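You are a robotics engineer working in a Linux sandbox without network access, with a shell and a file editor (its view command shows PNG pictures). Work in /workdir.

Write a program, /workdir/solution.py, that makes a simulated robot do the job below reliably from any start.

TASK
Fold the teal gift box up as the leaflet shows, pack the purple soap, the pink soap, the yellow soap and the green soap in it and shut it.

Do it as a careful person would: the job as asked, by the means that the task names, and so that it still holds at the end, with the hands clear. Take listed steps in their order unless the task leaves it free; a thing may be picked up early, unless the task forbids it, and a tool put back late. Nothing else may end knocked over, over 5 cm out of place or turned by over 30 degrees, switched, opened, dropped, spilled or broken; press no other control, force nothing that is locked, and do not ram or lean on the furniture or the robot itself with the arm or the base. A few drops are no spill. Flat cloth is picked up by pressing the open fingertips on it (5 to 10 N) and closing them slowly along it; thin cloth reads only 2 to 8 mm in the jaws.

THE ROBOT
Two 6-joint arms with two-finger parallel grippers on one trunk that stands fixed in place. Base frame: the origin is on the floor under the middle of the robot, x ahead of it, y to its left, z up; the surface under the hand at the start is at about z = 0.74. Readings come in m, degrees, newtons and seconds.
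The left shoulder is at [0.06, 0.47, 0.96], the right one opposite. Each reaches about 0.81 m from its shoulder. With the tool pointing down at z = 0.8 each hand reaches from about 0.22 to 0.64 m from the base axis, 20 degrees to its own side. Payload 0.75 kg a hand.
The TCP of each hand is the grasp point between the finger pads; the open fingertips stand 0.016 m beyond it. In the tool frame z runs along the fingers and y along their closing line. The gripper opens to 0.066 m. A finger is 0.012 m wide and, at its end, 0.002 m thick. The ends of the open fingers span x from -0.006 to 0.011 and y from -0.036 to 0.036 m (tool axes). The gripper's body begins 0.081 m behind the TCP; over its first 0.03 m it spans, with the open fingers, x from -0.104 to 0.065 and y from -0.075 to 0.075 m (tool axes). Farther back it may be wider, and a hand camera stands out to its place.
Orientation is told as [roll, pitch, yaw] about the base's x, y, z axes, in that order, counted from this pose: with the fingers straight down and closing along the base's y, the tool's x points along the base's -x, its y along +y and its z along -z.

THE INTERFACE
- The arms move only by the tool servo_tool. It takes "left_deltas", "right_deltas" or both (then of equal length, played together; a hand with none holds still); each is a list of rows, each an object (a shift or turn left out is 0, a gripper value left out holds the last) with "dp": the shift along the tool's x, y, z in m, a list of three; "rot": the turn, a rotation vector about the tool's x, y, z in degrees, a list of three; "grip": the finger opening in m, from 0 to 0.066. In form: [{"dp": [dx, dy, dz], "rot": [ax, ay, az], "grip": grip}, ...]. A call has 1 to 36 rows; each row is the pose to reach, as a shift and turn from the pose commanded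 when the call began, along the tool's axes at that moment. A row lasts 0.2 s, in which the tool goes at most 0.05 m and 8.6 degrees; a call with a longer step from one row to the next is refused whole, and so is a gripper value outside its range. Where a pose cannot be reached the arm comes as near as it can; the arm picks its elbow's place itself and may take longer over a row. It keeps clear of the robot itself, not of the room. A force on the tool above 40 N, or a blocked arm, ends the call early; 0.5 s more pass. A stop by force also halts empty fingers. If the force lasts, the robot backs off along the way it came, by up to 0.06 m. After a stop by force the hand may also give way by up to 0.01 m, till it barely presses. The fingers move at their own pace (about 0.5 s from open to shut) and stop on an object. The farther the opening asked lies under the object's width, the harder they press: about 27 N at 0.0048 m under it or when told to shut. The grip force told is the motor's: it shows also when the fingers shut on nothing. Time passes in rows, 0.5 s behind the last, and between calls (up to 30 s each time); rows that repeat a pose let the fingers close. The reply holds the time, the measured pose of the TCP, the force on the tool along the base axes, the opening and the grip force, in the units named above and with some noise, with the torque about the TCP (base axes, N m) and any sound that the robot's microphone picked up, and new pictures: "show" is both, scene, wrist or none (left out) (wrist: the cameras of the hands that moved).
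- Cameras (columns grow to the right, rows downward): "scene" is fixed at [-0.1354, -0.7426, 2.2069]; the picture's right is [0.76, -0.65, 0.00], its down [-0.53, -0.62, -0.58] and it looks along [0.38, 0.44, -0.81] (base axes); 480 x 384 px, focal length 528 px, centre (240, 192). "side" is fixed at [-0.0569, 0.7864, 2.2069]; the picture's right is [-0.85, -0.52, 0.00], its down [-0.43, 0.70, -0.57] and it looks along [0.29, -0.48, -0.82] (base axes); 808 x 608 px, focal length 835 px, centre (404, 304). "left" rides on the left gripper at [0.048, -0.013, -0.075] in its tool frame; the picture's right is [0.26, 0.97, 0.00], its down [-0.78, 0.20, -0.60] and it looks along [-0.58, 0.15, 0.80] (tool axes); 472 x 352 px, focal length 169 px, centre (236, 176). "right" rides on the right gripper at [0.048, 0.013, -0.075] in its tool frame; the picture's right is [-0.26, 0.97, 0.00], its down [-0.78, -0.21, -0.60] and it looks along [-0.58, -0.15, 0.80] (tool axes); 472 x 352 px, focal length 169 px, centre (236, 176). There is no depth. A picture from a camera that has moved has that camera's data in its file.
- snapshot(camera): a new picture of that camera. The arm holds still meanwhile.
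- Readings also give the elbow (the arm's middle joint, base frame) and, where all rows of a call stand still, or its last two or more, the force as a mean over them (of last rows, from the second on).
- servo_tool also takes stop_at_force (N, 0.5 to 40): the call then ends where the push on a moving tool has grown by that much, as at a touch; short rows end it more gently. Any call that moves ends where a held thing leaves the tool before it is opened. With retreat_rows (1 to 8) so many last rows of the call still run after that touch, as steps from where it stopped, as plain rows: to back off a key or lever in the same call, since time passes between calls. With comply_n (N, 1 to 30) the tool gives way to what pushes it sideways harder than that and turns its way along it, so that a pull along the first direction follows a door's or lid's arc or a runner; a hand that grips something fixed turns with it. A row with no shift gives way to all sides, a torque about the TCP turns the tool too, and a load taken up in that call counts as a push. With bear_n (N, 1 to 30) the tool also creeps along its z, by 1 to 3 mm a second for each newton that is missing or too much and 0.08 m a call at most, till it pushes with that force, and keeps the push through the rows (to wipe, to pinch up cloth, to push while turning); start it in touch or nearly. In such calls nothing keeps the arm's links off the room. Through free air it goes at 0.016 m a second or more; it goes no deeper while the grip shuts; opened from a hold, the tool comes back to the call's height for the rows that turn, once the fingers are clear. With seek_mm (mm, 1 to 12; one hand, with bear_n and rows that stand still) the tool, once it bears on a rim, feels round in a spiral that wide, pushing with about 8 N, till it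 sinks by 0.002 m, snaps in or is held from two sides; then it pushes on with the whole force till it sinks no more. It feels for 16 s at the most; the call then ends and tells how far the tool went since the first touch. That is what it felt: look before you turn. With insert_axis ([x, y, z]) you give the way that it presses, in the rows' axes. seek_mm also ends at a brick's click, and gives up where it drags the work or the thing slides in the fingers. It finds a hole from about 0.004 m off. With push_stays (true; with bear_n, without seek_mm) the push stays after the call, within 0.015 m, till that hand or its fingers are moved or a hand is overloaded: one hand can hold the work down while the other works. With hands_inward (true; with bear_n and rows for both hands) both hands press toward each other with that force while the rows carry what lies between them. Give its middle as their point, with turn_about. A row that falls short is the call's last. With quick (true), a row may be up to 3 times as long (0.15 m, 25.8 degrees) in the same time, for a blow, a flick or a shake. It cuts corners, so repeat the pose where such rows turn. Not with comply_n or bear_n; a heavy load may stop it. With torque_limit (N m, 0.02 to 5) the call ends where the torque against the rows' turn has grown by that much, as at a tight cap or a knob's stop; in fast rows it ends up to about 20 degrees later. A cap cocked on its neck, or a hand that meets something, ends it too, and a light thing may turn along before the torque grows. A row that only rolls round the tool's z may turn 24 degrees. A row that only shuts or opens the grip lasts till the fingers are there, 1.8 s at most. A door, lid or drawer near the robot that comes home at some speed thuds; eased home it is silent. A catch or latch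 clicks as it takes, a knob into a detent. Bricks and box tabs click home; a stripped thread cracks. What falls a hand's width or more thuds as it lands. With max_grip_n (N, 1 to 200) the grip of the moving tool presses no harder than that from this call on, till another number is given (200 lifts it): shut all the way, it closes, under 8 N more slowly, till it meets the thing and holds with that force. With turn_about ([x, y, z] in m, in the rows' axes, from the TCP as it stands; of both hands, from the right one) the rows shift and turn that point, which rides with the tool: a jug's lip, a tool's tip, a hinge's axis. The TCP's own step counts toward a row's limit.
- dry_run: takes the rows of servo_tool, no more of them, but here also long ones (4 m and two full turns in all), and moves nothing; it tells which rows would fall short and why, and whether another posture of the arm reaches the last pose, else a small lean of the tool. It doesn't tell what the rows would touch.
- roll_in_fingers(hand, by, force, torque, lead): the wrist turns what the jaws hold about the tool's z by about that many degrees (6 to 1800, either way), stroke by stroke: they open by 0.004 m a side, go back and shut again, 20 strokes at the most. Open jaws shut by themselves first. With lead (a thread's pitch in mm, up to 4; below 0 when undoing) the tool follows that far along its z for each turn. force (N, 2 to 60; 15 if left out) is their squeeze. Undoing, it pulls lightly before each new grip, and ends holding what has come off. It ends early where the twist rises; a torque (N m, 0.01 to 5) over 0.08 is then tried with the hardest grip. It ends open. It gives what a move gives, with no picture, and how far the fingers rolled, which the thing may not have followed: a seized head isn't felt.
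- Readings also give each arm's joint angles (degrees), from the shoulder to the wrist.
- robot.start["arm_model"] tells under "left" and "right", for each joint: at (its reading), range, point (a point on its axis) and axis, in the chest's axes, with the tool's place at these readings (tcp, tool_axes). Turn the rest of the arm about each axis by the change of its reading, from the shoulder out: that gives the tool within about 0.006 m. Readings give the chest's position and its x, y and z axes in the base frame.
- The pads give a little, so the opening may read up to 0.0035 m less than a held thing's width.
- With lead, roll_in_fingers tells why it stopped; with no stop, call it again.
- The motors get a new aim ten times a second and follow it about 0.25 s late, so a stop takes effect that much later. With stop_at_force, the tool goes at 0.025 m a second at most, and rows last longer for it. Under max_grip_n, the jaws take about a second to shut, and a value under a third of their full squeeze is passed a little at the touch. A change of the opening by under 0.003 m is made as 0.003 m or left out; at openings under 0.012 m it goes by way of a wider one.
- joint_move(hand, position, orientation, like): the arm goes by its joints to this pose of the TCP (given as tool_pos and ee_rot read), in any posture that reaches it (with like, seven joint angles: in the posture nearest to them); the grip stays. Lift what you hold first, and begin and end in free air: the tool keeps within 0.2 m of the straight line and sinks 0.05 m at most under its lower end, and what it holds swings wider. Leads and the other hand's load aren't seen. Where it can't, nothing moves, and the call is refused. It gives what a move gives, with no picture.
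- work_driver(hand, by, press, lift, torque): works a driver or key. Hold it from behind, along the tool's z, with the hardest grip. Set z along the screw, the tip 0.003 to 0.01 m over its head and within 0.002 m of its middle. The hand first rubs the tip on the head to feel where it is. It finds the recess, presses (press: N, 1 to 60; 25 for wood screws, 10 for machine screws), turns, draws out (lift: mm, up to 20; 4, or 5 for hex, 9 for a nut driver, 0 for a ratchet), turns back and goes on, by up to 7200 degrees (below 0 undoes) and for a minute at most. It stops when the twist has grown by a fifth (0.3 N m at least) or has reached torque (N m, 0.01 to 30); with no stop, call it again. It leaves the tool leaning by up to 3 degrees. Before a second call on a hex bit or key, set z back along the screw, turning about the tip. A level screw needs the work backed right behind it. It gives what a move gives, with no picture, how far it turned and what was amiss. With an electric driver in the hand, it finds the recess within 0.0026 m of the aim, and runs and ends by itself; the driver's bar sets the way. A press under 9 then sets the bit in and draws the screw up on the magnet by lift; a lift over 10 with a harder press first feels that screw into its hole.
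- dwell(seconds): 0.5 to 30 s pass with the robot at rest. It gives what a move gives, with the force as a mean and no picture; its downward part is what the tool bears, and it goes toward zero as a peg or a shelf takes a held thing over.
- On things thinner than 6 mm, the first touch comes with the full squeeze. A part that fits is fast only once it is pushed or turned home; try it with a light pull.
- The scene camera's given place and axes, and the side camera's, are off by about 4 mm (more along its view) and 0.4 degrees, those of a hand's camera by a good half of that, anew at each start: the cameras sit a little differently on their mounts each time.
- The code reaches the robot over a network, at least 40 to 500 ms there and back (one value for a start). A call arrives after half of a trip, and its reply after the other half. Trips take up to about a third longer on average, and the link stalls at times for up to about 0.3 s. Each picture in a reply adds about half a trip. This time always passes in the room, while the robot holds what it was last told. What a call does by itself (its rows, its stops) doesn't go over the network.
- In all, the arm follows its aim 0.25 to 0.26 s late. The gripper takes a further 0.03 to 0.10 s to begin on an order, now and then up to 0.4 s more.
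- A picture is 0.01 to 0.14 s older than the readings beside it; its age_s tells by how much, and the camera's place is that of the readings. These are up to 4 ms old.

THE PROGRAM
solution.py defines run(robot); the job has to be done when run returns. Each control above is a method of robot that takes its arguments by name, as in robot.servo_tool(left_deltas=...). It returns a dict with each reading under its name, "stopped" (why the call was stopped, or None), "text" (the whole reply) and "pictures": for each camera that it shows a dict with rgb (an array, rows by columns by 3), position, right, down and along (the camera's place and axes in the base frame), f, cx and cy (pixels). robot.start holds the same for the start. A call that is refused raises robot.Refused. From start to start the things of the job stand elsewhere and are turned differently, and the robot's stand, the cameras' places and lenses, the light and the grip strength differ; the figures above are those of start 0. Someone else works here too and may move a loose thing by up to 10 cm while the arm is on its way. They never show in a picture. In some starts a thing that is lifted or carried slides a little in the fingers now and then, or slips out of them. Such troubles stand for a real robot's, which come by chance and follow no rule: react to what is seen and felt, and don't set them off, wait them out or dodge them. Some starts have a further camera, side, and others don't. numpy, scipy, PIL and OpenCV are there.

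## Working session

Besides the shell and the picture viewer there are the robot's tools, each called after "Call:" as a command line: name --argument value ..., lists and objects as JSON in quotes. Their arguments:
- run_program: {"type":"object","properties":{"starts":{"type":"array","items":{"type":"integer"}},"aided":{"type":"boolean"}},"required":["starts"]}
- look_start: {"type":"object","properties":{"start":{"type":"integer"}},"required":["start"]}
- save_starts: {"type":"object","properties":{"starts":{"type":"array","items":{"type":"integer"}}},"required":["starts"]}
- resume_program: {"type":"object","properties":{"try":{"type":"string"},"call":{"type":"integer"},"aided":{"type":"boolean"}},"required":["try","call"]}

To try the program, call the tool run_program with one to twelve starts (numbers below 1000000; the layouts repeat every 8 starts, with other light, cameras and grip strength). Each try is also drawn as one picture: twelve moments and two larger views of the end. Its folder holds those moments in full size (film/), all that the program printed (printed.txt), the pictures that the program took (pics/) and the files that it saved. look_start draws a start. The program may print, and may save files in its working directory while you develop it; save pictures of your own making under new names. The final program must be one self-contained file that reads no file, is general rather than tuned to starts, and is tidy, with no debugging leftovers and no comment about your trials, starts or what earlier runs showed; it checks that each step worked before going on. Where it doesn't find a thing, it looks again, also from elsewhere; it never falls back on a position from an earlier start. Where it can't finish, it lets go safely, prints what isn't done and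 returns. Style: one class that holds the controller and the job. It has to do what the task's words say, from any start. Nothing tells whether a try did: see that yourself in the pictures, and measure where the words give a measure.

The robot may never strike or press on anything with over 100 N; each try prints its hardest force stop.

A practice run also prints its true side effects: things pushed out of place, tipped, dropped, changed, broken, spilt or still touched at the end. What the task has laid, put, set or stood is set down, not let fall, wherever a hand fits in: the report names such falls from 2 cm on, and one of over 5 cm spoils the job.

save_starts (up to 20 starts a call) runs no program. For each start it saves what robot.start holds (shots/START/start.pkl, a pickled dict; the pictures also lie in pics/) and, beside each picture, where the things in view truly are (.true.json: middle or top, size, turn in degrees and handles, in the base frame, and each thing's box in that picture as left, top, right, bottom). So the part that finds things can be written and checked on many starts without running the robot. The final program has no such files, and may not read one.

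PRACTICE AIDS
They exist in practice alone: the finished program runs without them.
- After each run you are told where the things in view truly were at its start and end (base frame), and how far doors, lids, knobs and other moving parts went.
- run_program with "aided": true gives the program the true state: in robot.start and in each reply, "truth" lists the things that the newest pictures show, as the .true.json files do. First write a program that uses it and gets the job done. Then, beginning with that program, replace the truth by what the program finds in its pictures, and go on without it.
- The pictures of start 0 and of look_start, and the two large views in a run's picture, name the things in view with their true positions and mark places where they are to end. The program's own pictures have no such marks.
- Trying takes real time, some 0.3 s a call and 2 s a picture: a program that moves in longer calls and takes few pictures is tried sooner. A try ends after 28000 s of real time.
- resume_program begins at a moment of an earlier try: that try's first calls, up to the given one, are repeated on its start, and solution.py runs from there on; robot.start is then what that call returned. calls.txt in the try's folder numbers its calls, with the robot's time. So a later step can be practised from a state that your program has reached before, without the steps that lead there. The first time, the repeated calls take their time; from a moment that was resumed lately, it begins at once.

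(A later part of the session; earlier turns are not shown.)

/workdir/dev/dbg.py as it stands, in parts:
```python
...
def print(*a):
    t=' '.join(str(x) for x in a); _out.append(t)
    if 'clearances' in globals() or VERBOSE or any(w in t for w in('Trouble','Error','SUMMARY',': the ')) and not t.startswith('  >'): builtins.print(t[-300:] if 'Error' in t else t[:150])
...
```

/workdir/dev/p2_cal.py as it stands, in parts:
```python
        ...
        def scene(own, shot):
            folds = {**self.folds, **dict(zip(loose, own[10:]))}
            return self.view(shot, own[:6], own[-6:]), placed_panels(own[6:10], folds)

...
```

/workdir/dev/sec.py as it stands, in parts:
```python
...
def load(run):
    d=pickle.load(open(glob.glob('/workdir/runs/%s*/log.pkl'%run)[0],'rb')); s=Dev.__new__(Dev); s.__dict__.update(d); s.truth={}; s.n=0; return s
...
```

```bash
cd /workdir; cat dev/p2_cal.py
```

```text
    # ---- cameras ----

    @staticmethod
    def nominal_mount(hand):
        sign = SIGN[hand]
        return (np.array([0.0474, -sign * 0.0127, -0.0746]),
                np.array([[sign * 0.2565, 0.9665, 0.0], [-0.7755, sign * 0.2058, -0.5968],
                          [-0.5768, sign * 0.1531, 0.8024]]))

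    def shot(self, camera, reply=None):
        """A picture with what is needed to place its camera."""
        picture = (reply or self.call("snapshot", camera=camera))["pictures"][camera]
        shot = {"camera": camera, "rgb": picture["rgb"], "f": picture["f"],
                "centre": np.array([picture["cx"], picture["cy"]], float),
                "position": np.array(picture["position"]),
                "axes": np.array([picture["right"], picture["down"], picture["along"]])}
        if camera in HANDS:
            shot["joints"] = self.read_joints(camera)
            shot["width"] = self.reading[camera + "_gripper_width"]
        return shot

    def tool_view(self, shot, mount):
        position, axes = self.nominal_mount(shot["camera"])
        return dict(shot, position=position + mount[:3] / 1000, axes=axes @ from_vector(np.radians(mount[3:])).T)

    def view(self, shot, offset=None, error=None):
        """The shot with its camera where it truly was; error is a further shift (mm) and turn (degrees)."""
        hand = shot["camera"]
        position, axes = shot["position"], shot["axes"]
        if hand in HANDS:
            local = self.tool_view(shot, self.mount[hand])
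            at, tool = self.links(hand, shot["joints"] + (self.offset[hand] if offset is None else offset))[:2]
            position, axes = at + tool @ local["position"], local["axes"] @ tool.T
        if error is not None:
            position, axes = position + error[:3] / 1000, axes @ from_vector(np.radians(error[3:])).T
        return dict(shot, position=position, axes=axes)

    def calibrate_mount(self, hand, shots):
        """Find how the hand camera sits on its mount from the outline of the open fingers."""
        points, along, inside = [], [], []
        for sign in (1, -1):
            for (start, end), count in zip(FINGER_EDGES, (24, 4, 20, 6)):
                flip, jaw = np.array([1, sign, 1]), shots[0]["width"] / 2 * Y
                points += [(start + part * (end - start) + jaw) * flip for part in np.linspace(0, 1, count)]
                along += [(end - start) * flip * 0.01] * count
                inside += [(np.array([0, 0.006, min(-0.01, start[2] - 0.005)]) + jaw) * flip] * count
        points, along, inside = np.array(points), np.array(along), np.array(inside)

        def outline(mount):
            view = self.tool_view(shots[0], mount)
            pixels = project(view, points)
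            normals = (project(view, points + along) - pixels) @ [[0, 1], [-1, 0]]
            normals *= np.sign(((pixels - project(view, inside)) * normals).sum(1))[:, None]
            return pixels, normals / np.linalg.norm(normals, axis=1)[:, None]

        mount = np.zeros(6)
        for reach in (16, 10, 5, 3, 2):
            pixels, normals = outline(mount)
            offsets = np.arange(-reach - 3, reach + 3.01, 0.25)
            found = []
            for shot in shots:
                light = profiles(shot["rgb"] @ np.float32([0.3, 0.59, 0.11]), pixels, normals, offsets)
                rise = np.nan_to_num(light[:, 16:-8] - light[:, 8:-16]) * (light[:, :-24] < 90)
                height, place = peaks(rise, offsets[12:-12])
                found.append((pixels + place[:, None] * normals, height > 20))

            def residuals(trial):
                at, across = outline(trial)
                gaps = [((target - at) * across).sum(1)[good] for target, good in found]
                return np.r_[soften(np.concatenate(gaps) / 0.5, max(reach / 3, 1)), trial / [2, 2, 2, 0.25, 0.25, 0.25]]

            mount = least_squares(residuals, mount).x
        self.mount[hand] = mount

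    # ---- the flat blank ----

    @staticmethod
    def colours(rgb):
        """How teal and how much like bare wood each pixel is."""
        red, green, blue = np.moveaxis(rgb.astype(np.float32), 2, 0)
        total = red + green + blue + 30
        teal = (np.minimum(green, blue) - red - 1.5 * np.maximum(green - blue - 0.04 * total, 0)) / total
        return teal, np.minimum((red - blue) / total, (red - 70) / 300)

    @staticmethod
    def blank_distance():
        """Signed distance to the flat blank's outline on a 1 mm grid about the box frame's origin."""
        mask = cv2.morphologyEx((BLANK > 0).astype(np.uint8), cv2.MORPH_CLOSE, np.ones((5, 5), np.uint8))
        return (cv2.distanceTransform(1 - mask, cv2.DIST_L2, 5) - cv2.distanceTransform(mask, cv2.DIST_L2, 5)) / 1000

    def find_blank(self, shots):
        """The blank's rough place: where it covers the most teal and the least wood in the fixed cameras."""
        cell, height = 0.004, self.box[2]
        grid = np.stack(np.meshgrid(np.arange(0, 0.9, cell), np.arange(-0.6, 0.6, cell), [height], indexing="ij"), -1)
        score = 0
        for shot in shots:
            teal, wood = self.colours(shot["rgb"])
            pixels = project(shot, grid[:, :, 0]).astype(np.float32) - 0.5
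            vote = (teal > 0.06).astype(np.float32) - (wood > 0.08)
            score = score + cv2.remap(vote, pixels[..., 0], pixels[..., 1], cv2.INTER_LINEAR)
        distance = self.blank_distance()
        local = np.stack(np.meshgrid(*[np.arange(-75, 76) * cell] * 2, indexing="ij"), -1)
        best = (-np.inf, None)
        for yaw in range(-90, 91, 2):
            index = np.round(local @ turn(Z, yaw)[:2, :2] * 1000 + 500).astype(int)
            gap = distance[index[..., 0], index[..., 1]]
            pattern = ((gap < 0) - 1.0 * ((gap >= 0) & (gap < 0.015))).astype(np.float32)
            match = cv2.filter2D(score, -1, pattern, borderType=cv2.BORDER_CONSTANT) / (gap < 0).sum()
            if match.max() > best[0]:
                best = (match.max(), np.r_[grid[np.unravel_index(match.argmax(), match.shape)][0], yaw])
        return best[1] if best[0] > 0.35 else None

    def rough_offsets(self, hand, shots):
        """Joint offsets that lay the border between teal and wood roughly on the blank's outline."""
        distance = self.blank_distance()
        axes, origin = self.box_frame()
        borders = []
        for shot in shots:
            teal, wood = self.colours(shot["rgb"])
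            near_wood = cv2.dilate((wood > 0.08).astype(np.uint8), np.ones((5, 5), np.uint8)) > 0
            pixels = np.argwhere((teal > 0.06) & near_wood)[::8, ::-1] + 0.5
            spots = on_level(self.view(shot), pixels, origin[2] + CARD)
            borders.append(pixels[np.linalg.norm(spots - origin, axis=1) < 0.33])

        def residuals(offset, scale):
            gaps = []
            for shot, pixels in zip(shots, borders):
                local = (on_level(self.view(shot, offset), pixels, origin[2] + CARD) - origin) @ axes
                gaps.append(map_coordinates(distance, local[:, :2].T * 1000 + 500, order=1, mode="nearest"))
            return np.r_[soften(np.concatenate(gaps) / 0.01, scale), offset / [1, 1, 1, 3, 3, 3]]

        for scale in (3, 1, 0.4):
            self.offset[hand] = least_squares(residuals, self.offset[hand], args=(scale,), diff_step=None).x

    # ---- following the box as it is folded ----

    def votes(self, shots):
        """For each shot its view, and a thinned-out set of its teal (+1) and wood (-1) pixels."""
        samples = []
        for shot in shots:
            teal, wood = self.colours(cv2.resize(shot["rgb"], None, fx=0.2, fy=0.2, interpolation=cv2.INTER_AREA))
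            vote = (teal > 0.06).astype(float) - (wood > 0.08)
            samples.append((self.view(shot), np.argwhere(vote)[:, ::-1] * 5 + 2.5, vote[vote != 0]))
        return samples

    @staticmethod
    def votes_covered(samples, box, folds):
        panels = placed_panels(box, folds)
        return np.concatenate([vote[covered(view, pixels, panels)] for view, pixels, vote in samples])

    def agreement(self, samples):
        """Near 1 where the model lies on teal, less where it lies on wood."""
        votes = self.votes_covered(samples, self.box, self.folds)
        return votes.sum() / (len(votes) + 20)

    def search_box(self, samples, boxes, guesses):
        """From the best of these places and each guess at some creases, move the
        model till it covers the most teal and the least wood."""
        unsure = list(guesses[0])

        def score(values):
            return self.votes_covered(samples, values[:4], {**self.folds, **dict(zip(unsure, values[4:]))}).sum()

        def climb(values):
            best = score(values)
            for size in (8, 4, 2, 1, 2, 1):
                moved = True
                while moved:
                    moved = False
                    for step in np.vstack([steps, -steps]) * size:
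                        trial = values + step
                        value = score(trial) if np.all(trial[4:] > -5) else best
                        if value > best + 2 * size:
                            best, values, moved = value, trial, True
            return values

        steps = np.delete(np.diag([0.002, 0.002, 0, 1.0] + [3.0] * len(unsure)), 2, 0)
        starts = [max((np.r_[box, [guess[name] for name in unsure]] for box in boxes), key=score) for guess in guesses]
        ends = [climb(start) for start in starts]
        values = ends[np.argmax([score(end) - 5 * rank for rank, end in enumerate(ends)])]
        self.box = values[:4]
        self.folds.update(zip(unsure, values[4:]))

    def rim_edges(self, view, panels, reach):
        """The rim points that are seen against the table: panel, point, pixel where it is, edge normal."""
        index, local, outward = RIMS
        rotations, shifts = panels[0][index], panels[1][index]
        above = np.einsum("ni,ni->n", rotations[..., 2], view["position"] - shifts) > CARD / 2
        local = local + CARD * above[:, None] * Z

        def seen(points):
            return project(view, np.einsum("nij,nj->ni", rotations, points) + shifts)
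        pixels = seen(local)
        normals = (seen(local + np.cross(outward, Z) * 0.001) - pixels) @ [[0, 1], [-1, 0]]
        normals *= np.sign(((seen(local + outward * 0.001) - pixels) * normals).sum(1))[:, None]
        normals /= np.linalg.norm(normals, axis=1)[:, None] + 1e-12
        strip = np.maximum(((seen(local * [1, 1, 0] + CARD * ~above[:, None] * Z) - pixels) * normals).sum(1), 0)
        beyond = pixels + (strip[:, None] + 3) * normals
        free = ~covered(view, beyond, panels) & ~covered(view, beyond + reach * normals, panels)
        free &= covered(view, pixels - 2.5 * normals, panels)
        offsets = np.arange(-reach - 4, reach + 4.01, 0.5)
        teal = np.nan_to_num(profiles(self.colours(view["rgb"])[0], pixels, normals, offsets))
        red = np.nan_to_num(profiles(view["rgb"][..., 0].astype(np.float32), beyond, normals, offsets))
        fall = (teal[:, 6:-10] - teal[:, 10:-6]) * (teal[:, 2:-14] > 0.05) * (red[:, 10:-6] > 80)
        height, place = peaks(fall, offsets[8:-8])
        good = free & (height > 0.05)
        return index[good], local[good], (pixels + place[:, None] * normals)[good], normals[good]

    def fit_box(self, shots, unsure, spread, reaches):
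        """Fit the box, its creases and the arms' joint offsets to its outline in hand pictures,
        and keep the angles of the unsure creases."""
        loose = {name: 10.0 if name in unsure else 4.0 for name, angle in self.folds.items() if angle or name in unsure}
        count = 16 + len(loose)
        spread = np.r_[spread["offset"], spread["offset"], spread["box"], list(loose.values()),
                       np.tile(spread["camera"], len(shots))]
        start = np.r_[self.calibrated["left"], self.calibrated["right"], self.box,
                      [self.folds[name] for name in loose], np.zeros(6 * len(shots))]
        used = [np.r_[6 * HANDS.index(shot["camera"]) + np.arange(6), 12:count, count + 6 * number + np.arange(6)]
                for number, shot in enumerate(shots)]

        def scene(own, shot):
            folds = {**self.folds, **dict(zip(loose, own[10:]))}
            return self.view(shot, own[:6], own[-6:]), placed_panels(own[6:10], folds)

        def gaps(own, shot, edges):
            (view, (rotations, shifts)), (index, local, pixels, normals) = scene(own, shot), edges
            points = np.einsum("nij,nj->ni", rotations[index], local) + shifts[index]
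            return ((project(view, points) - pixels) * normals).sum(1)

        values = np.r_[self.offset["left"], self.offset["right"], start[12:]]
        for reach in reaches:
            found = [self.rim_edges(*scene(values[part], shot), reach) for part, shot in zip(used, shots)]
            for _ in range(3):
                normal, slope, support = np.diag(spread ** -2.0), (values - start) / spread ** 2, 0
                for part, shot, edges in zip(used, shots, found):
                    gap = gaps(values[part], shot, edges)
                    jacobian = np.stack([(gaps(values[part] + nudge, shot, edges) - gap) / nudge.max()
                                         for nudge in np.diag(spread[part]) * 1e-3], 1)
                    weight = 1 / (1 + (gap / (reach / 4)) ** 2)
                    normal[np.ix_(part, part)] += jacobian.T @ (jacobian * weight[:, None])
                    slope[part] += jacobian.T @ (gap * weight)
                    support += (np.abs(gap) < 1.5).sum()
                values = values - np.linalg.solve(normal, slope)
        for shot, part in zip(shots, used):
            self.offset[shot["camera"]] = values[part[:6]]
        self.box = values[12:16]
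        self.folds.update((name, angle) for name, angle in zip(loose, values[16:]) if name in unsure)
        sd = np.sqrt(np.diag(np.linalg.inv(normal)))[12:count]
        return support, np.r_[sd[:4], [sd[4 + list(loose).index(name)] for name in unsure]], dict(zip(loose, values[16:]))

    def look(self, *guesses, helpers=()):
        """Find the box from where the hands are. Each guess holds angles that the same few creases may have."""
        guesses = guesses or ({},)
        shots = [self.shot(hand) for hand in HANDS]
        samples, last = self.votes(shots + [self.shot(camera) for camera in helpers]), self.box
        self.search_box(samples, [last], guesses)
        if self.agreement(samples) < 0.8:
            shifts = np.arange(-0.12, 0.121, 0.03)
            self.search_box(samples, [last + [x, y, 0, yaw] for x in shifts for y in shifts for yaw in (-40, -20, 0, 20, 40)], guesses)
        if self.agreement(samples) < 0.6:
            self.box = last
            raise Trouble("the box is not seen")
        self.report_fit = self.agreement(samples), self.fit_box(shots, list(guesses[0]), LOOK_SPREAD, (8, 4, 2))
        for hand in HANDS:
            self.rebase(hand)
        return shots

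    def inspect(self, *guesses):
        """Find the box from above; failing that, from the sides and with the help of the fixed cameras."""
        for pose, helpers in ((self.over_box, ()), (self.over_side, self.fixed_cameras()), (self.over_box, self.fixed_cameras())):
            if self.attempt(self.rise_to, pose):
                with suppress(Trouble):
                    return self.look(*guesses, helpers=helpers)
        raise Trouble("the box is not seen")

    def approach(self, goals, height=None):
        """Hover over the goals that a function gives, find the box from there, and go down to them."""
        for _ in range(3):
            self.travel({hand: self.raised(goal, height) for hand, goal in goals().items()}, height, hold=2)
            last = self.box
            self.look()
            if np.all(np.abs(self.box - last) < [0.02, 0.02, 1, 8]):
                self.travel(goals(), height)
                return
            self.rise_to(self.over_box)
        raise Trouble("the box does not stay where it is")

    # ---- the table and the soaps ----

    def find_edge(self, shots):
        """The x at which the wood begins, beside the box."""
        xs, found = np.arange(0.19, 0.32, 0.001), []
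        for shot in shots:
            ys = SIGN[shot["camera"]] * np.arange(0.2, 0.36, 0.005)
            pixels = project(self.view(shot), np.stack(np.meshgrid(xs, ys, self.box[2]), -1)[:, :, 0]).astype(np.float32) - 0.5
            wood = cv2.remap(self.colours(shot["rgb"])[1], pixels[..., 0], pixels[..., 1], cv2.INTER_LINEAR)
            height, place = peaks(np.median(wood[:, 6:] - wood[:, :-6], 0)[None], xs[3:-3])
            found += list(place[height > 0.03])
        if not found:
            raise Trouble("the table's edge is not seen")
        return np.mean(found)

    def soap_votes(self, rgb, name):
        """+1 where a picture has that soap's colour, -1 where it has another; the wood sets the white balance."""
        wood = rgb[self.colours(rgb)[1] > 0.08]
        gain = [1.0, 0.835, 0.62] / np.median(wood, 0) * np.median(wood[:, 0]) if len(wood) > 500 else 1.0
        hue, saturation, value = np.moveaxis(cv2.cvtColor((rgb * gain / 255).astype(np.float32), cv2.COLOR_RGB2HSV), 2, 0)
        low, high = SOAP_HUES[name]
        coloured = (saturation > 0.2) & (value > 0.2)
        own = coloured & ((hue - low) % 360 < high - low) & ((saturation > 0.45) | (value > 0.8) | (name != "yellow"))
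        return 2.0 * own - coloured

    def fit_soap(self, view, name, level):
        """The place at which a soap's outline covers most of its colour, and the share of it that does."""
        vote = self.soap_votes(view["rgb"], name)
        spots = on_level(view, np.argwhere(vote > 0)[:, ::-1] + 0.5, level + 0.014)[:, :2]
        counts, xs, ys = np.histogram2d(*spots.T, [np.arange(0.2, 0.8, 0.01), np.arange(-0.6, 0.6, 0.01)])
        counts = cv2.GaussianBlur(counts, (0, 0), 2.5)
        row, column = np.unravel_index(counts.argmax(), counts.shape)
        corners = SOAP * [[x, y, z] for x in (-0.5, 0.5) for y in (-0.5, 0.5) for z in (0, 1)]

        def inside(place):
            mask = np.zeros(vote.shape, np.uint8)
            outline = project(view, corners @ turn(Z, place[3]).T + place[:3]) - 0.5
            cv2.fillConvexPoly(mask, cv2.convexHull(np.round(np.clip(outline, -2000, 2000) * 16).astype(np.int32)), 1, shift=4)
            return vote[mask > 0]

        def score(place):
            return inside(place).sum()

        shifts = np.arange(-0.015, 0.03, 0.01)
        place = max((np.array([xs[row] + x, ys[column] + y, level, yaw])
                     for x in shifts for y in shifts for yaw in range(-90, 90, 15)), key=score)
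        steps = np.diag([0.001, 0.001, 0, 1.5])[[0, 1, 3]]
        for size in (8, 4, 4, 2, 2, 1, 1, 0.5):
            for step in steps * size:
                trials = place + np.arange(-2, 3)[:, None] * step
                scores = np.array([score(trial) for trial in trials])
                place = trials[scores == scores.max()].mean(0)
        place[3] = (place[3] + 90) % 180 - 90
        return place, (inside(place) > 0).sum() / (len(inside(place)) + 30)

    def find_soap(self, name, shots, lift=0.0):
        """Note where the soap is seen in these shots, that high over the table; tells whether it is seen at all."""
        fits = [self.fit_soap(self.view(shot), name, self.box[2] + lift) for shot in shots]
        best, share = max(fits, key=lambda fit: fit[1])
        self.report_soap = share
        if share > 0.25:
            alike = [place[:2] for place, share in fits if lift and share > 0.2 and np.linalg.norm((place - best)[:2]) < 0.035]
            self.soaps[name] = np.r_[np.mean(alike or [best[:2]], 0), self.box[2], best[3]]
        return share > 0.25

    def find_soaps(self, names):
        """Look for these soaps over both sides of the table, then over the box, then with the fixed cameras."""
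        for pose, cameras in ((self.over_side, HANDS), (self.over_box, HANDS), (self.over_box, self.fixed_cameras()),
                              (self.over_side, self.fixed_cameras())):
            self.rise_to(pose)
            shots = [self.shot(camera) for camera in cameras]
            names = [name for name in names if not self.find_soap(name, shots)]
            if not names:
                return
        raise Trouble("the %s soap is not seen" % names[0])

    def fixed_cameras(self):
        return [camera for camera in self.robot.start["pictures"] if camera not in HANDS]

    def survey(self):
        """Find the flat blank and the table's edge, and calibrate arms and hand cameras on the blank."""
        for pose, cameras in ((self.over_side, self.fixed_cameras()), (self.over_box, self.fixed_cameras() + list(HANDS))):
            self.both(lambda hand: [pose(hand)], hold=2, free=True)
            box = self.find_blank([self.view(self.shot(camera)) for camera in cameras])
            if box is not None:
                break
        else:
            raise Trouble("the flat box is not seen")
        self.box, beside, shots = box, [self.shot(hand) for hand in HANDS], []
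        self.report("rough", self.box)
        frame = np.array([max(box[0], 0.39), 0.5 * box[1], box[2], 0])
        poses = [partial(self.pose, tip=tip, yaw=yaw, lean=lean, toward=toward, frame=frame) for tip, yaw, lean, toward in (
            ((0, 0.15, 0.11), -90, 0, 90), ((-0.1, 0.13, 0.07), -45, 0, 90), ((0.07, 0.15, 0.07), -135, 15, 135),
            ((-0.08, 0.12, 0.07), 0, 30, 90), ((0, 0.16, 0.06), -90, 35, 90))]
        for pose in poses + [self.over_box]:
            reply = self.both(lambda hand: [pose(hand)], hold=2, show="wrist", free=True)
            shots += [self.shot(hand, reply) for hand in HANDS]
        for hand in HANDS:
            own = [shot for shot in shots if shot["camera"] == hand]
            self.calibrate_mount(hand, own)
            self.rough_offsets(hand, own)
        self.report("fit", self.fit_box(shots, (), SURVEY_SPREAD, (10, 6, 3, 2))[0], self.box)
        for hand in HANDS:
            self.rebase(hand)
        self.report("agree", min(self.agreement([sample]) for sample in self.votes(shots)))
        if min(self.agreement([sample]) for sample in self.votes(shots)) < 0.8:
            raise Trouble("the pictures of the flat box do not agree")
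        self.calibrated = dict(self.offset)
        self.edge = self.find_edge(beside)
        self.report("edge", self.edge)

    def report(self, *items):
        pass
```

```bash
cd /workdir; sed -n 1,260p dev/p4_fold.py
```

```text
    # ---- folding the tray ----

    def hold_down(self, hand, spot, force=10.0, yaw=-90, lean=25, height=None, frame=None):
        """Pin the card to the table with the fingertips."""
        def at(z, push=0):
            return self.pose(hand, (*spot, z), yaw, lean, grip=0.05, push=(0, 0, -push), frame=frame)
        self.travel({hand: at(0.02)}, height)
        self.follow({hand: [at(0.004), at(0.004, force)]})

    def shift_box(self, x, short=0.006, over=0.006):
        """Take the box between the outer fingers of both hands and slide it, square to the robot,
        to that distance from the table's edge, unless it is there within these margins."""
        def at(hand, z, squeeze=0.0, down=0.0, touch=True, frame=None):
            side = np.radians(self.folds[hand + " side"])
            y = 0.1129 + (max(0.04 * np.cos(side) - 0.01 * np.sin(side), 0) if touch else 0.04 * np.cos(side) + 0.008)
            if self.folds[hand + " side"] > 10:
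                z, down = z + 0.005, 0.0
            return self.pose(hand, (along, y, z), 0, 10, 90, 0.05, 1, (0, -squeeze, -down), frame)
        along = 0.03 if self.folds["left side"] < 45 else 0.0
        target = np.array([self.edge + x, 0, self.box[2], 0])
        aim = target.copy()
        for attempt in range(5):
            error = self.box - target
            if -short < error[0] < over and abs(error[1]) < 0.025 and abs(error[3]) < 3:
                return
            aim -= np.clip(error, -0.008, 0.008) * [attempt > 0, 0, 0, 0]
            self.approach(lambda: {hand: at(hand, 0.02, touch=False) for hand in HANDS})
            self.both(lambda hand: [at(hand, 0.001, touch=False), at(hand, 0, 0, 1.5, False), at(hand, 0, 0, 1), at(hand, 0, 3, 1)],
                      step=0.008)
            self.both(lambda hand: [at(hand, 0, 3, 1, frame=frame) for frame in np.linspace(self.box, aim, 4)], step=0.015, hold=2)
            self.box = aim.copy()
            self.both(lambda hand: [at(hand, 0), at(hand, 0.005, touch=False), at(hand, 0.05, touch=False)])
            self.inspect()
        raise Trouble("the box does not slide to its place")

    def scoop(self, hand, x, y, z, toward=90, push=(0, 0, 0), frame=None):
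        """The goal that puts the lower finger of the open, leaning hand there, pad up."""
        return self.pose(hand, (x, y, z), toward - 90, 45, toward, OPEN, 1, push, frame)

    def edge_scoop(self, hand, x, y, z, eased=0.0, ahead=0.0):
        """A scoop that fits between the table's edge and the robot's body; fully eased it is a plain one."""
        return self.pose(hand, (x, y, z), -15 + 12 * eased, 35 + 10 * eased, 60 + 27 * eased, OPEN, 1, (ahead, 0, 0))

    def flap_arc(self, hand, x, crease, radii, angles, force=0.0, frame=None):
        """Goals that lead the lower fingertip round a crease along x, behind the flap."""
        goals = []
        for radius, angle in np.broadcast(radii, angles):
            sin, cos = np.sin(np.radians(angle)), np.cos(np.radians(angle))
            push = force * np.array([0, -sin, cos])
            goals.append(self.scoop(hand, x, crease + radius * cos + 0.003 * sin,
                                    max(0.004, CARD / 2 + radius * sin - 0.003 * cos), 90, push, frame))
        return goals

    def start_side(self, hand):
        """Bend a side up a little by its front ear, which hangs over the table's edge."""
        def at(y, z):
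            return self.edge_scoop(hand, x, y, z)
        self.shift_box(0.043, 0.005, 0.006)
        x = self.edge - 0.028 - self.box[0]
        self.approach(lambda: {hand: at(0.167, 0.01)})
        self.hold_down(OTHER[hand], (-0.005, 0.0))
        self.follow({hand: [at(0.165, -0.008), at(0.143, -0.008), at(0.137, 0.008), at(0.131, 0.022)]}, step=0.005)
        self.wait(2)
        self.report("side started")
        self.follow({hand: [at(0.14, 0.005), at(0.17, 0.005)]}, step=0.01)

    def fold_side(self, hand):
        """Get under a started side and bend it far over, from where it springs back nearly upright."""
        def arc(angles, force=0.0):
            return self.flap_arc(hand, 0, 0.1114, 0.03, angles, force)
        self.shift_box(0.05, 0.012, 0.1)
        self.approach(lambda: {hand: self.scoop(hand, 0, 0.167, 0.015)})
        self.hold_down(OTHER[hand], (0, 0))
        self.follow({hand: [self.scoop(hand, 0, 0.163, 0.004)] + arc(range(10, 101, 10), 2.5)}, step=0.01)
        self.steer({hand: arc((112, 122, 128, 130), 2.5)}, 2, step=0.01)
        self.wait(10)
        self.report("side over")
        self.follow({hand: arc(range(120, 49, -10)) + [self.scoop(hand, 0, 0.155, 0.03)]}, step=0.01)

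    def fold_ears(self, ears):
        """Take one hand's front ear and the other's back ear by their faces and swing them in."""
        def at(hand, angle, side=85, grip=None):
            end = -1 if "front" in ears[hand] else 1
            name = ears[hand].replace(hand, "left")
            rotation, shift = panel_poses({"left side": side, name: angle})[name]
            tip = rotation @ [end * 0.0937, 0.1284, CARD / 2] + shift
            lean = np.interp(angle, [50, 90, 130, 145], [0, 18, 18, 12])
            return self.pose(hand, tip, (end - 1) * 90 - end * angle, lean, 90 + end * (90 - angle), grip)
        self.shift_box(0.086, 0.012, 0.03)
        start = {hand: max(self.folds[ears[hand]], 0) for hand in HANDS}
        self.approach(lambda: {hand: at(hand, start[hand], 72, 0.042) for hand in HANDS})
        self.both(lambda hand: [at(hand, start[hand], 80, 0.02)])
        self.grasp(HANDS, 200, 0.0008, 0.005)
        self.both(lambda hand: [at(hand, angle) for angle in np.linspace(start[hand] + 10, 145, 14)], step=0.01)
        self.wait(8)
        self.report("ear over")
        self.check_grip(HANDS, 0.0008, 0.005)
        self.both(lambda hand: [at(hand, angle, 80) for angle in range(135, 84, -10)], step=0.01)
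        self.release(HANDS, 0.016)

    def raise_front(self, hand):
        """Lift the front wall, which hangs over the table's edge, from its side."""
        def at(angle, y):
            sin, cos = np.sin(np.radians(angle)), np.cos(np.radians(angle))
            return self.edge_scoop(hand, -0.0592 - radius * cos - 0.009 * sin, y, 0.053 * sin - 0.009 * cos,
                                   min(angle / 90, 1), 1.5 * sin ** 3)
        self.shift_box(0.086)
        radius = self.box[0] - 0.0592 - (self.edge - 0.031)
        self.approach(lambda: {hand: self.edge_scoop(hand, -0.0592 - radius, 0.13, 0.01)})
        self.hold_down(OTHER[hand], (0.025, 0.0), 15, yaw=90, lean=30)
        self.follow({hand: [at(0, 0.128), at(0, 0.1), at(10, 0.094)]}, step=0.005, hold=0)
        self.follow({hand: [at(angle, 0.094) for angle in range(20, 101, 10)]}, step=0.01)
        self.wait(10)
        self.report("front up")
        self.follow({hand: [at(angle, 0.094) for angle in range(90, 29, -10)]
                     + [at(30, 0.135), self.edge_scoop(hand, -0.09, 0.16, 0.03)]}, step=0.01)

    def roll_front(self, hand):
        """Roll the inner wall over with the far finger. The other hand holds its side: upright, the side
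        stops the front wall; leaning out, it props the ridge with its ear, so that the inner crease bends."""
        def side(y, z, out, grip, push=0):
            return self.pose(other, (0.025, y, z), 0, np.hypot(out, 10), np.degrees(np.arctan2(out, 10)), grip, push=(0, 0, -push))

        def at(x, z, grip, back, ahead=0.0, down=0.0):
            return self.pose(hand, (x, 0.053, z), -90, np.hypot(back, 18), np.degrees(np.arctan2(18, -back)), grip, 1,
                             (ahead, 0, -down))
        other = OTHER[hand]
        curled = self.folds["top"] + self.folds["inner"] > 45
        entry = BEHIND_CURL if curled else BEHIND_WALL
        self.shift_box(0.143, 0.015, 0.02)
        self.approach(lambda: {other: side(0.116, 0.008, 0, 0.042)}, 0.08)
        self.follow({other: [side(0.112, 0.007, 1.5, 0.012)]})
        self.grasp([other], 200, 0.0008, 0.005)
        self.follow({other: [side(0.112, 0.005, 1.5, 0, 12)]})
        self.folds[other + " side"] = 88
        self.travel({hand: at(*entry[0])}, 0.09)
        self.follow({hand: [at(*goal) for goal in entry[1:]]}, step=0.004, swing=3)
        for tight in (0.004 * curled, 0.004):
            for out, x, z, grip, *rest in ROLL:
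                self.follow({hand: [at(x - tight, z, grip - 2 * tight, *rest)], other: [side(0.112, 0.005, out, 0, 12)]},
                            step=0.003, swing=3)
                self.report("roll")
            with suppress(Trouble):
                self.grasp([hand], 200, 0.006, 0.012)
                break
        self.check_grip([hand], 0.006, 0.012)
        self.folds.update(front=90, top=58, inner=121)
        self.report("squeezed")

    def press_top(self, hand):
        """Bear on the ridge of the rolled wall with the shut fingers, a little under the arm's force limit."""
        def at(z, down=0.0):
            return self.pose(hand, (-0.0515, 0.07, z), 0, 27, 48, 0, push=(0, 0, -down))
        self.approach(lambda: {hand: at(0.058)}, 0.06)
        down = 10.0
        for _ in range(4):
            self.follow({hand: [at(0.042, down)]}, step=0.003, hold=3)
            self.report("press", down, self.reading[hand + "_contact_force"], self.tip(hand))
            missing = 34 - np.linalg.norm(self.reading[hand + "_contact_force"])
            if missing < 2.5:
                break
            down += min(0.7 * missing, 8)
        self.wait(4)
        self.report("pressed")

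    def lock_front(self, hand):
        """Roll the front wall over the ears and press its tabs home; the pinching hand helps by dragging the inner wall down."""
        other = OTHER[hand]
        self.roll_front(hand)
        self.follow({other: [self.raised(self.goal[other], -1)]})
        self.release([other], 0.03)
        self.grasp([hand], 10, 0.006, 0.012)
        self.press_top(other)
        for down in (10, 15, 19):
            self.follow({hand: [(*self.goal[hand][:3], -down * Z)]}, hold=8)
            self.report("dragged")
        self.wait(3)
        self.release([hand], 0.02)
        self.report("released")
        self.folds.update(top=85, inner=95)
        self.press_top(hand)

    # ---- folding the lid ----

    def pinch(self, hand, grip=None, frame=None):
        """The goal that has the front wall between the fingers."""
        return self.pose(hand, (-0.056, 0.045, 0.014), -90, 18, grip=grip, frame=frame)

    def take_tray(self, hand, x, y, yaw):
        """Grip the front wall and slide the box to that place."""
        self.approach(lambda: {hand: self.pinch(hand, 0.04)})
        self.grasp([hand], 200, 0.006, 0.014)
        start, self.box = self.box, np.array([x, y, self.box[2], yaw])
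        self.follow({hand: [self.pinch(hand, frame=frame) for frame in np.linspace(start, self.box, 7)]}, step=0.012)
        self.check_grip([hand], 0.006, 0.014)

    def move_tray(self, x, y, yaw):
        """Slide the tray to that place, unless it stands there."""
        for _ in range(4):
            if np.all(np.abs(self.box - [x, y, 0, yaw]) < [0.02, 0.02, 1, 6]):
                return
            self.take_tray("left", x, y, yaw)
            self.release(["left"], 0.035)
            self.inspect()
        raise Trouble("the box does not slide to its place")

    def get_under(self, hand, outside, inside):
        """Tip the tray with the other hand, which holds it, and slide a finger under the lid.
        Two functions give the finger's goals."""
        other = OTHER[hand]
        self.approach(lambda: {hand: outside()}, 0.07)
        axes, origin = self.box_frame()
        position, rotation = self.goal[other][:2]
        pivot, tip = origin - 0.0607 * axes[:, 0], turn(axes[:, 1], -10)
        self.follow({other: [(pivot + tip @ (position - pivot), tip @ rotation, None, np.zeros(3))]}, swing=3)
        self.report("tipped")
        self.follow({hand: [inside()]}, step=0.012)
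        self.follow({other: [(position, rotation, None, -3 * Z)]}, swing=3)
        self.release([other], 0.035)

    def sideways(self):
        """The frame, square to the robot, of the box that stands with its lid to the right."""
        return self.box + [0, 0, 0, 90]

    def fold_flap(self, hand, name, angle):
        """Bend a flap of the lid over to that angle, from which it springs back."""
        def frame():
            return self.sideways() if name == "tuck" else self.box

        def arc(angles, force=0.0):
            return self.flap_arc(hand, along, crease, np.interp(angles, [60, 110], [0.028, 0.023]), angles, force, frame())
        other = OTHER[hand]
        if name == "tuck":
            self.take_tray(other, self.edge + 0.135, 0.085, -90)
            along, crease, spot, extra = -0.04, 0.2087, (0.04, -0.145), 3
        else:
            self.take_tray(other, self.edge + 0.1, SIGN[other] * 0.05, 0)
            along, crease, spot, extra = 0.162, 0.107, (0.14, 0.0), 1
        self.get_under(hand, lambda: self.scoop(hand, along, crease + 0.05, 0.006, frame=frame()),
                       lambda: self.scoop(hand, along, crease + 0.018, 0.005, frame=frame()))
        self.hold_down(other, spot, 15, height=0.09, frame=frame())
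        self.report("held")
        self.follow({hand: arc(np.linspace(30, angle - 30, 9), 2.5)}, step=0.01)
        self.steer({hand: arc(angle - np.array([25, 12, 4, 0]), 2.5)}, extra, step=0.01)
        self.wait(10)
        self.report("flap over")
        self.follow({hand: arc(angle * np.linspace(1, 0.5, 7)) + [self.scoop(hand, along, crease + 0.025, 0.05, frame=frame())]},
                    step=0.01)

    def raise_back(self):
        """Lift the lid by its end till the back wall stands against the ears."""
        def at(y, z):
            return self.scoop("right", -0.035, y, z, frame=self.sideways())

        def arc(angles):
            return self.flap_arc("right", -0.035, 0.0592, 0.128, angles, 0.8, self.sideways())
        self.take_tray("left", self.edge + 0.135, 0.085, -90)
        self.get_under("right", lambda: at(0.242, 0.006), lambda: at(0.187, 0.006))
        self.hold_down("left", (0.04, 0.012), 12, yaw=90, frame=self.sideways())
```

```bash
cd /workdir; sed -n 261,500p dev/p4_fold.py; cat dev/final.py; cat dev/mk.sh
```

```text
        self.follow({"right": arc(range(10, 101, 10))}, step=0.012)
        self.wait(10)
        self.report("back up")
        self.folds["back"] = 45
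        self.follow({"right": arc(range(90, 39, -10)) + [at(0.21, 0.1)]}, step=0.012)

    def shut_lid(self):
        """The right hand brings the lid down. The left one straddles the front wall, and its inner
        finger keeps the tuck steep till the tuck's edge is down behind the wall."""
        def on_lid(back, lid, away=0.0):
            lid = 53 if bent else lid
            reach, lean = (np.interp(lid, [8, 25, 40, 53], row) for row in ([0.095, 0.075, 0.062, 0.052], [50, 48, 45, 47]))
            rotation, shift = panel_poses({"back": back, "lid": lid})["lid"]
            x, _, z = rotation @ [0.1003 + reach, 0, -0.003] + shift
            force = rotation[:, 2] * 0.1 / reach * (away == 0)
            return self.pose("right", (0, x + away, z), 0, lean, 90, OPEN, -1, (0, force[0], force[2]), self.sideways())

        def on_back(lean, ahead, down):
            return self.pose("right", (0, 0.0625, 0.03), 0, lean, 90, OPEN, 1, (0, -ahead, -down), self.sideways())

        def on_front(y, z, lean=25, grip=0.033, ahead=0.0):
            return self.pose("left", (0, y, z), 0, lean, 90, grip, 1, (0, -ahead, 0), self.sideways())

        def guide(*steps):
            self.steer({"left": [on_front(0.0635, 0.021, lean, grip, 1.2) for lean, grip, _, _ in steps],
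                        "right": [on_back(lean, 1.2, down) for _, _, lean, down in steps]}, 2, step=0.008, max_grip_n=10)
        self.move_tray(self.edge + 0.115, 0.03, -90)
        bent = self.folds["lid"] > 22
        back = self.folds["back"] + self.folds["lid"] - 53 * bent
        self.approach(lambda: {"left": on_front(0.074, 0.02, 35, 0), "right": on_lid(back - 5, 0, 0.04)})
        self.follow({"left": [on_front(0.064, 0.02, 35, 0)]})
        self.follow({"right": [on_lid(back, 0), on_lid(65, 8), on_lid(88, 12)]}, step=0.008)
        self.steer({"right": [on_lid(90, lid) for lid in (25, 40, 53)], "left": [on_front(0.064, 0.02, 35, 0)] * 3}, 3, step=0.008)
        self.follow({"left": [on_front(0.085, 0.025, 35, 0), on_front(0.111, 0.051)], "right": [on_back(40, 0, 2)]}, step=0.01)
        self.report("ready")
        self.folds.update(back=90, lid=53)
        self.look()
        self.steer({"left": [on_front(0.091, 0.048), on_front(0.079, 0.042, ahead=1.2), on_front(0.069, 0.036, ahead=1.2)],
                    "right": [on_back(40, ahead, 2) for ahead in (0, 1, 1.2)]}, 2, step=0.008)
        guide((26, 0.031, 38, 2), (29, 0.028, 32, 3), (33, 0.024, 26, 3.5), (37, 0.021, 21, 4), (38, 0.021, 19, 5))
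        for _ in range(2):
            if self.tip("right", -1)[2] > 0.059:
                guide((38, 0.028, 19, 5), (38, 0.021, 19, 7))
        if self.tip("right", -1)[2] > 0.064:
            raise Trouble("the lid does not come down")
        self.report("guide", self.width("left"), self.tip("left", -1), self.tip("right", -1))
        self.follow({"left": [on_front(0.0745, 0.048, 38, 0.021), on_front(0.128, 0.063, 38, 0.021)], "right": [on_back(19, 0, 5)]},
                    step=0.008)
        self.report("left out")
        self.follow({"right": [on_back(16, 0, 5), on_back(12, 0, 7)]}, step=0.008)
        self.wait(3)
        self.report("pressed")
        self.rise_to(self.over_box)
        self.report("left alone")
        self.wait(15)

    # ---- the soaps ----

    def take_soap(self, name):
        """Look at a soap from close by and grip it. Gives the hand, and a function that
        makes its goal with the soap that high over some frame."""
        def at(frame, height, grip=None, back=0.0):
            return self.pose(hand, (-back, 0, 0.007 + height), 0, lean, 180, grip, frame=frame)
        hand = "left" if self.soaps[name][1] > 0 else "right"
        for _ in range(3):
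            soap = self.soaps[name]
            for lean in (15, 25, 35):
                if all(self.reaches(hand, at(soap + [0.01, 0, 0, 0], height)) for height in (0, 0.07)):
                    break
            self.travel({hand: at(soap, 0.06, OPEN, (lean - 15) / 1000)}, 0.07, hold=2)
            if not self.find_soap(name, [self.shot(hand)]):
                raise Trouble("the %s soap is not where it was" % name)
            if np.linalg.norm((self.soaps[name] - soap)[:2]) < 0.025:
                break
        soap = self.soaps[name]
        in_box = np.all(np.abs(self.in_box_frame(soap)) < [0.06, 0.11])
        self.follow({hand: [at(soap, 0.03, 0.048 if in_box else 0.06), at(soap, CARD * in_box)]}, step=0.01, hold=2)
        self.grasp([hand], 15, 0.012, 0.045)
        self.carrier = hand
        return hand, at

    def in_box_frame(self, place):
        axes, origin = self.box_frame()
        return (axes.T @ (place[:3] - origin))[:2]

    def set_down(self, hand, goal):
        self.check_grip([hand], 0.012, 0.045)
        self.follow({hand: [goal]}, step=0.006, hold=2)
        self.carrier = None
        self.release([hand], self.width(hand) + 0.007)
        self.let_go(hand, 0.07)

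    def in_the_way(self, name):
        x, y, _, yaw = self.soaps[name]
        return abs(y) - np.abs(turn(Z, yaw)[1]) @ SOAP / 2 < CLEAR

    def park_soap(self, name):
        """Set a soap down at the nearest free place beside the room that the folding needs."""
        hand, at = self.take_soap(name)
        soap, others = self.soaps[name], [place for other, place in self.soaps.items() if other != name]
        places = [np.array([x, SIGN[hand] * y, soap[2], 0]) for x in self.edge + np.arange(0.07, 0.33, 0.02)
                  for y in CLEAR + np.arange(0.04, 0.2, 0.02)]
        free = [place for place in places if all(np.linalg.norm((place - other)[:2]) > 0.085 for other in others)]
        place = min(free, key=lambda place: np.linalg.norm((place - soap)[:2]))
        self.follow({hand: [at(soap, 0.025), at(place, 0.025)]}, step=0.015)
        self.set_down(hand, at(place, -0.001))

    def clear_table(self):
        """Find the soaps and move those that lie in the way."""
        for _ in range(8):
            self.find_soaps(list(SOAP_HUES))
            names = [name for name in SOAP_HUES if self.in_the_way(name)]
            if not names:
                return
            self.attempt(self.park_soap, names[0])
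        raise Trouble("the soaps cannot be moved out of the way")

    def pack_soap(self, name, slot):
        """Carry a soap low to the tray's side, lift it over the wall and lay it in its slot."""
        def by_box(y):
            axes, origin = self.box_frame()
            return np.r_[origin + axes @ [0.004, y, CARD], self.box[3]]
        hand, at = self.take_soap(name)
        soap = self.soaps[name]
        if abs(self.in_box_frame(soap)[1]) < 0.11:
            self.follow({hand: [at(soap, 0.051)]}, step=0.015)
        else:
            self.follow({hand: [at(soap, 0.025), at(by_box(SIGN[hand] * 0.21), 0.023)]}, step=0.015, hold=2)
            self.check_grip([hand], 0.012, 0.045)
            self.look()
            self.follow({hand: [at(by_box(SIGN[hand] * 0.16), height) for height in (0.023, 0.048)]}, step=0.015)
        self.follow({hand: [at(by_box(slot), 0.048)]}, step=0.015)
        self.set_down(hand, at(by_box(slot), -0.001))
        self.report("packed")

    def pack(self):
        """Lay the soaps in a row, from the tray's sides inward."""
        self.move_tray(self.edge + 0.105, 0, 0)
        self.find_soaps(list(SOAP_HUES))
        self.rise_to(self.over_box)
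        for name in sorted(SOAP_HUES, key=lambda name: self.soaps[name][0]):
            free = [slot for slot in SLOTS if slot not in self.packed.values()]
            slot = free[0 if self.soaps[name][1] > 0 else -1]
            for _ in range(4):
                self.attempt(self.pack_soap, name, slot)
                if not self.find_soap(name, self.inspect(), CARD):
                    self.find_soaps([name])
                    self.rise_to(self.over_box)
                self.report("in box", name, self.in_box_frame(self.soaps[name]) - [0.004, slot])
                if np.all(np.abs(self.in_box_frame(self.soaps[name]) - [0.004, slot]) < [0.018, 0.013]):
                    self.packed[name] = slot
                    break
            else:
                raise Trouble("the %s soap is not in the box" % name)

    # ---- the job ----

    def attempt(self, step, *arguments):
        """Try a step, and back off if it goes wrong; tells whether it ran through."""
        try:
            step(*arguments)
            return True
        except Trouble as trouble:
            print("%s: %s" % (step.__name__.replace("_", " "), trouble))
            self.back_off()
            return False

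    def fold(self, creases, step, *arguments):
        """Repeat a step till it is seen to have worked. For each crease that it moves,
        creases holds the angle to expect and the least that will do."""
        wanted = {name: angle for name, (angle, _) in creases.items()}
        for _ in range(4):
            before = {name: self.folds[name] for name in wanted}
            halfway = {name: (before[name] + wanted[name]) / 2 for name in wanted}
            done = self.attempt(step, *arguments)
            self.inspect(*((wanted, before, halfway) if done else (before, halfway, wanted)))
            short = [name for name, (_, least) in creases.items() if self.folds[name] < least]
            if not short:
                return
        raise Trouble("the %s does not stay folded" % short[0])

    def prepare(self):
        if not any(self.attempt(self.survey) for _ in range(3)):
            raise Trouble("the flat box is not found")
        self.clear_table()
        self.inspect()

    def fold_sides(self):
        for hand in HANDS:
            self.fold({hand + " side": (20, 12), hand + " front ear": (6, ANY)}, self.start_side, hand)
        for hand in HANDS:
            self.fold({hand + " side": (76, 64)}, self.fold_side, hand)

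    def fold_all_ears(self):
        for ears in (("left front ear", "right back ear"), ("left back ear", "right front ear")):
            self.fold(dict.fromkeys(ears, (85, 60)), self.fold_ears, dict(zip(HANDS, ears)))

    def fold_front(self):
        self.fold({"front": (40, 26)}, self.raise_front, "left")

    def lock(self):
        creases = {"front": (90, 78), **dict.fromkeys(("top", "inner", "left side", "right side"), (90, ANY))}
        self.fold(creases, self.lock_front, "left")
        self.folds.update(dict.fromkeys(creases, 90))

    def fold_flaps(self):
        for hand in HANDS:
            self.fold({hand + " wing": (101, 93)}, self.fold_flap, hand, hand + " wing", 165)
        self.fold({"tuck": (66, 42)}, self.fold_flap, "right", "tuck", 124)

    def fold_back(self):
        self.fold({"back": (45, 30)}, self.raise_back)

    def shut(self):
        shut, sprung = {"back": 87, "lid": 94, "tuck": 85}, {"back": 52, "lid": 52, "tuck": 66}
        for _ in range(5):
            before = {name: self.folds[name] for name in shut}
            self.attempt(self.shut_lid)
            self.inspect(shut, sprung, before)
            if self.folds["back"] + self.folds["lid"] > 170:
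                return
        raise Trouble("the lid does not stay shut")

    def stages(self):
        return (("find the box and the soaps", self.prepare), ("fold the sides up", self.fold_sides),
                ("fold the ears in", self.fold_all_ears), ("fold the front wall up", self.fold_front),
                ("roll the inner wall over", self.lock), ("fold the lid's flaps", self.fold_flaps),
                ("fold the back wall up", self.fold_back), ("pack the soaps", self.pack), ("shut the lid", self.shut))

    def work(self):
        stages = self.stages()
        for number, (_, stage) in enumerate(stages):
            try:
                stage()
            except Trouble as trouble:
                print("Giving up: %s. Not done: %s." % (trouble, ", ".join(name for name, _ in stages[number:])))
                self.back_off()
                self.attempt(self.rise_to, self.over_box)
                return
        print("The box is folded, packed and shut.")
# builds the final program (no reports) as /workdir/solution.py
import glob,re
t=''.join(open(f).read() for f in sorted(glob.glob('/workdir/dev/p[0-9]_*.py')))
t=t.replace('\n    def report(self, *items):\n        pass\n','')
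t=re.sub(r'self\.report_fit = self\.agreement\(samples\), ','',t)
t=re.sub(r'(?m)^ *self\.report\w*[ (].*\n','',t)
t=re.sub(r'(?m)^.*# dev\n','',t)
t+='\n\ndef run(robot):\n    BoxPacker(robot).work()\n'
open('/workdir/solution.py','w').write(t); compile(t,'solution.py','exec'); print(len(t.split('\n')),'lines', 'report' in t)
#!/bin/bash
# usage: mk.sh experiment.py [checkpoint.pkl]
cd /workdir
cat dev/p[0-9]_*.py dev/dbg.py $1 > solution.py
if [ -n "$2" ]; then echo "STATE='$(base64 -w0 $2)'" >> solution.py; python3 -c "import pickle;print('resume at call',pickle.load(open('$2','rb'))['n'])"; else echo "STATE=None" >> solution.py; fi
python3 -m py_compile solution.py
```

```bash
cd /workdir; cat dev/dbg.py | head -80; cat dev/full.py; for s in 9 10 11 12 13 14 15 16; do echo "== $s"; grep -n -i "park\|take soap\|pack soap\|trouble\|:" runs/080_start$s/printed.txt | head -8; done
```

```text
import pickle, base64, traceback, time
np.set_printoptions(precision=4,suppress=True,linewidth=220)
SHORT={'left side':'left side','right side':'right side','front wall':'front','wall top':'top','inner wall':'inner','back wall':'back','lid':'lid','lid flap':'tuck','left lid wing':'left wing','right lid wing':'right wing'}
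def ab(n): return ''.join(w[0] for w in n.split()) if ' ' in n else n
class Dev(BoxPacker):
    def boot(s,state=None):
        s.log=[]; s.looks=[]; s.shots=[]; s.n=0; s.truth={}
        if state:
            d=pickle.loads(base64.b64decode(state)); s.__dict__.update(d)
            s.reading=dict(s.reading,**{k:v for k,v in s.robot.start.items()})
            s.robot.start['pictures']=dict.fromkeys(d.get('cams',('scene',)))
            if 'calibrated' not in d: s.calibrated=dict(s.offset)
            if not hasattr(s,'adrift'): s.adrift=set()
            if not hasattr(s,'looks'): s.looks=[]
            if 'goal' not in d:
                s.goal={}; [s.rebase(h) for h in HANDS]
        s.note(s.robot.start)
    def note(s,r):
        for t in r.get('truth') or []:
            n=t['name'].replace('teal gift box ',''); s.truth[SHORT.get(n,n)]=dict(t,n=s.n)
    def call(s,control,**a):
        r=super().call(control,**a); s.n+=1; s.note(r)
        s.log.append(dict(n=s.n,r={k:v for k,v in r.items() if k!='pictures'},offset=dict(s.offset),aim=dict(s.aim),heading=dict(s.heading),box=s.box.copy(),folds=dict(s.folds)))
        for l in r['text'].split('\n'):
            if any(w in l for w in('reach','sound','clear','click','short','hear','stopped')): print('  >',s.n,l[:160])
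        return r
    def report(s,*a):
        if s.dry: return
        if len(a)==1 and s.truth: s.tr(a[0])
        else: print(s.n,*a)
    def play(s,tracks,**k):
        st={h:(s.aim[h]+s.offset[h],s.grip[h]) for h in HANDS}; worst={}
        for i in range(0,len(next(iter(tracks.values()))),1):
            for h,t in tracks.items(): st[h]=(t[i][0]+s.offset[h],t[i][1])
            if s.dry:
                for n,v in clearances(s,st,tracks if k.get('free') and i>2 else ()).items(): worst[n]=min(worst.get(n,1),v)
        bad={n:round(v*1000) for n,v in worst.items() if v<(.022 if 'j6' in n else .015 if 'table' in n else .012)}
        bad,s.lastbad={n:v for n,v in bad.items() if v<s.lastbad.get(n,99)-1},bad
        if bad: print('  !! call',s.n+1,traceback.extract_stack()[-3].name,traceback.extract_stack()[-4].name,bad)
        return super().play(tracks,**k)
    carrier=None; dry=False; shown={}; lastbad={}
    def soap(s,n):
        t=s.truth[n+' soap']; return np.r_[np.array(t['centre'][:2])+s.tdelta[:2],s.box[2],(t['yaw']+180)%180-90]
    def ck(s,name):
        if s.dry: return
        s.cams=list(s.robot.start['pictures']); d={k:v for k,v in s.__dict__.items() if k not in('robot','log','looks','shots')}; d['reading']={k:v for k,v in s.reading.items() if k!='pictures'}
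        pickle.dump(d,open(f'ck_{name}.pkl','wb')); print('== ck',name,'call',s.n,'t',s.reading['t'])
    def tr(s,tag=''):
        if s.dry: return
        b=s.truth.get('teal gift box'); 
        f=' '.join('%s=%.0f'%(''.join(w[0] for w in n.split()) if ' ' in n else n,t['now']) for n,t in sorted(s.truth.items()) if 'now' in t and t['n']==s.n and abs(t['now']-s.shown.get(n,0))>1.5)
        s.shown={**s.shown,**{n:t['now'] for n,t in s.truth.items() if 'now' in t and t['n']==s.n and abs(t['now']-s.shown.get(n,0))>1.5}}
        print(s.n,tag,'|',f,'|',(b['centre'],b['yaw']+90,b['tilt']) if b and b['n']==s.n else '','| err L',s.err('left'),'R',s.err('right'),'Ft %.1f %.1f'%(s.ft('left'),s.ft('right')))
    def shot(s,c,reply=None):
        r=super().shot(c,reply); s.shots.append(dict(r,n=s.n,truth=dict(s.truth),box=s.box.copy(),folds=dict(s.folds),offset=dict(s.offset))); return r
    def look(s,*g,**k):
        if s.dry:
            if g: s.folds.update(g[0])
            return [None]
        b=s.box.copy(); r=super().look(*g,**k)
        e=''
        if s.truth:
            if not hasattr(s,'tdelta'): s.tdelta=s.box-s.tbox(); print('tdelta',s.tdelta)
            e=(s.box-s.tbox()-s.tdelta)*[1000,1000,1000,1]; e[3]=(e[3]+180)%360-180; e='err %s'%e[[0,1,3]].round(1)
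        fr=[f.name for f in traceback.extract_stack()]; tag=fr[-2][:3]+':'+fr[-3]
        print(s.n,tag,'a%.2f n%d'%(s.report_fit[0],s.report_fit[1][0]),'mv',((s.box-b)*[1000,1000,1000,1])[[0,1,3]].round().astype(int),e,' '.join('%s=%.0f~%.0f(%s)'%(ab(n),s.folds[n],sd,s.truth.get(n,{}).get('now')) for n,sd in zip(g[0] if g else (),s.report_fit[1][1][4:])))
        return r
    def find_soap(s,n,shots,*a):
        if s.dry: return True
        r=super().find_soap(n,shots,*a); t=s.truth.get(n+' soap'); e=''
        if t and r and hasattr(s,'tdelta'):
            e=(s.soaps[n]-s.soap(n))*[1000,1000,0,1]; e[3]=(e[3]+90)%180-90; e='err %s'%e[[0,1,3]].round().astype(int)
        if a or len(shots)==1 or not r or s.report_soap<.45 or n not in s.told: print(s.n,n,'%.2f'%s.report_soap,s.soaps.get(n),e)
        s.told=s.told|{n}
        return r
    told=set()
    def survey(s):
        if s.dry: return
        super().survey()
def main(s):
    job(s)
    for _ in range(2):
        s.wait(30); s.shot('left'); s.shot('right'); s.report('later')
== 9
== 10
== 11
1:park soap: the right hand holds 0.0 mm
2:pack soap: the right hand holds 0.0 mm
== 12
== 13
1:pack soap: the left hand holds 0.0 mm
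2:Trouble the back does not stay folded
== 14
== 15
== 16
1:start side: the arm was led out of reach
```

```bash
cd /workdir; ls shots | head -30; python3 - <<'E'
import json,glob
for s in range(8):
    fs=sorted(glob.glob(f'shots/{s}/pics/*scene.true.json'))
    if not fs: print(s,'none'); continue
    d=json.load(open(fs[0]))
    things=d if isinstance(d,list) else d.get('things',d)
    print(s,[ (t.get('name'),[round(v,2) for v in (t.get('middle') or t.get('top'))[:2]], t.get('turn')) for t in things if 'soap' in t.get('name','') or t.get('name','').endswith('gift box')])
E
```

```text
0
1
10
11
12
13
14
15
2
3
4
5
6
7
8
9Traceback (most recent call last):
  File "<stdin>", line 7, in <module>
TypeError: 'NoneType' object is not subscriptable
```

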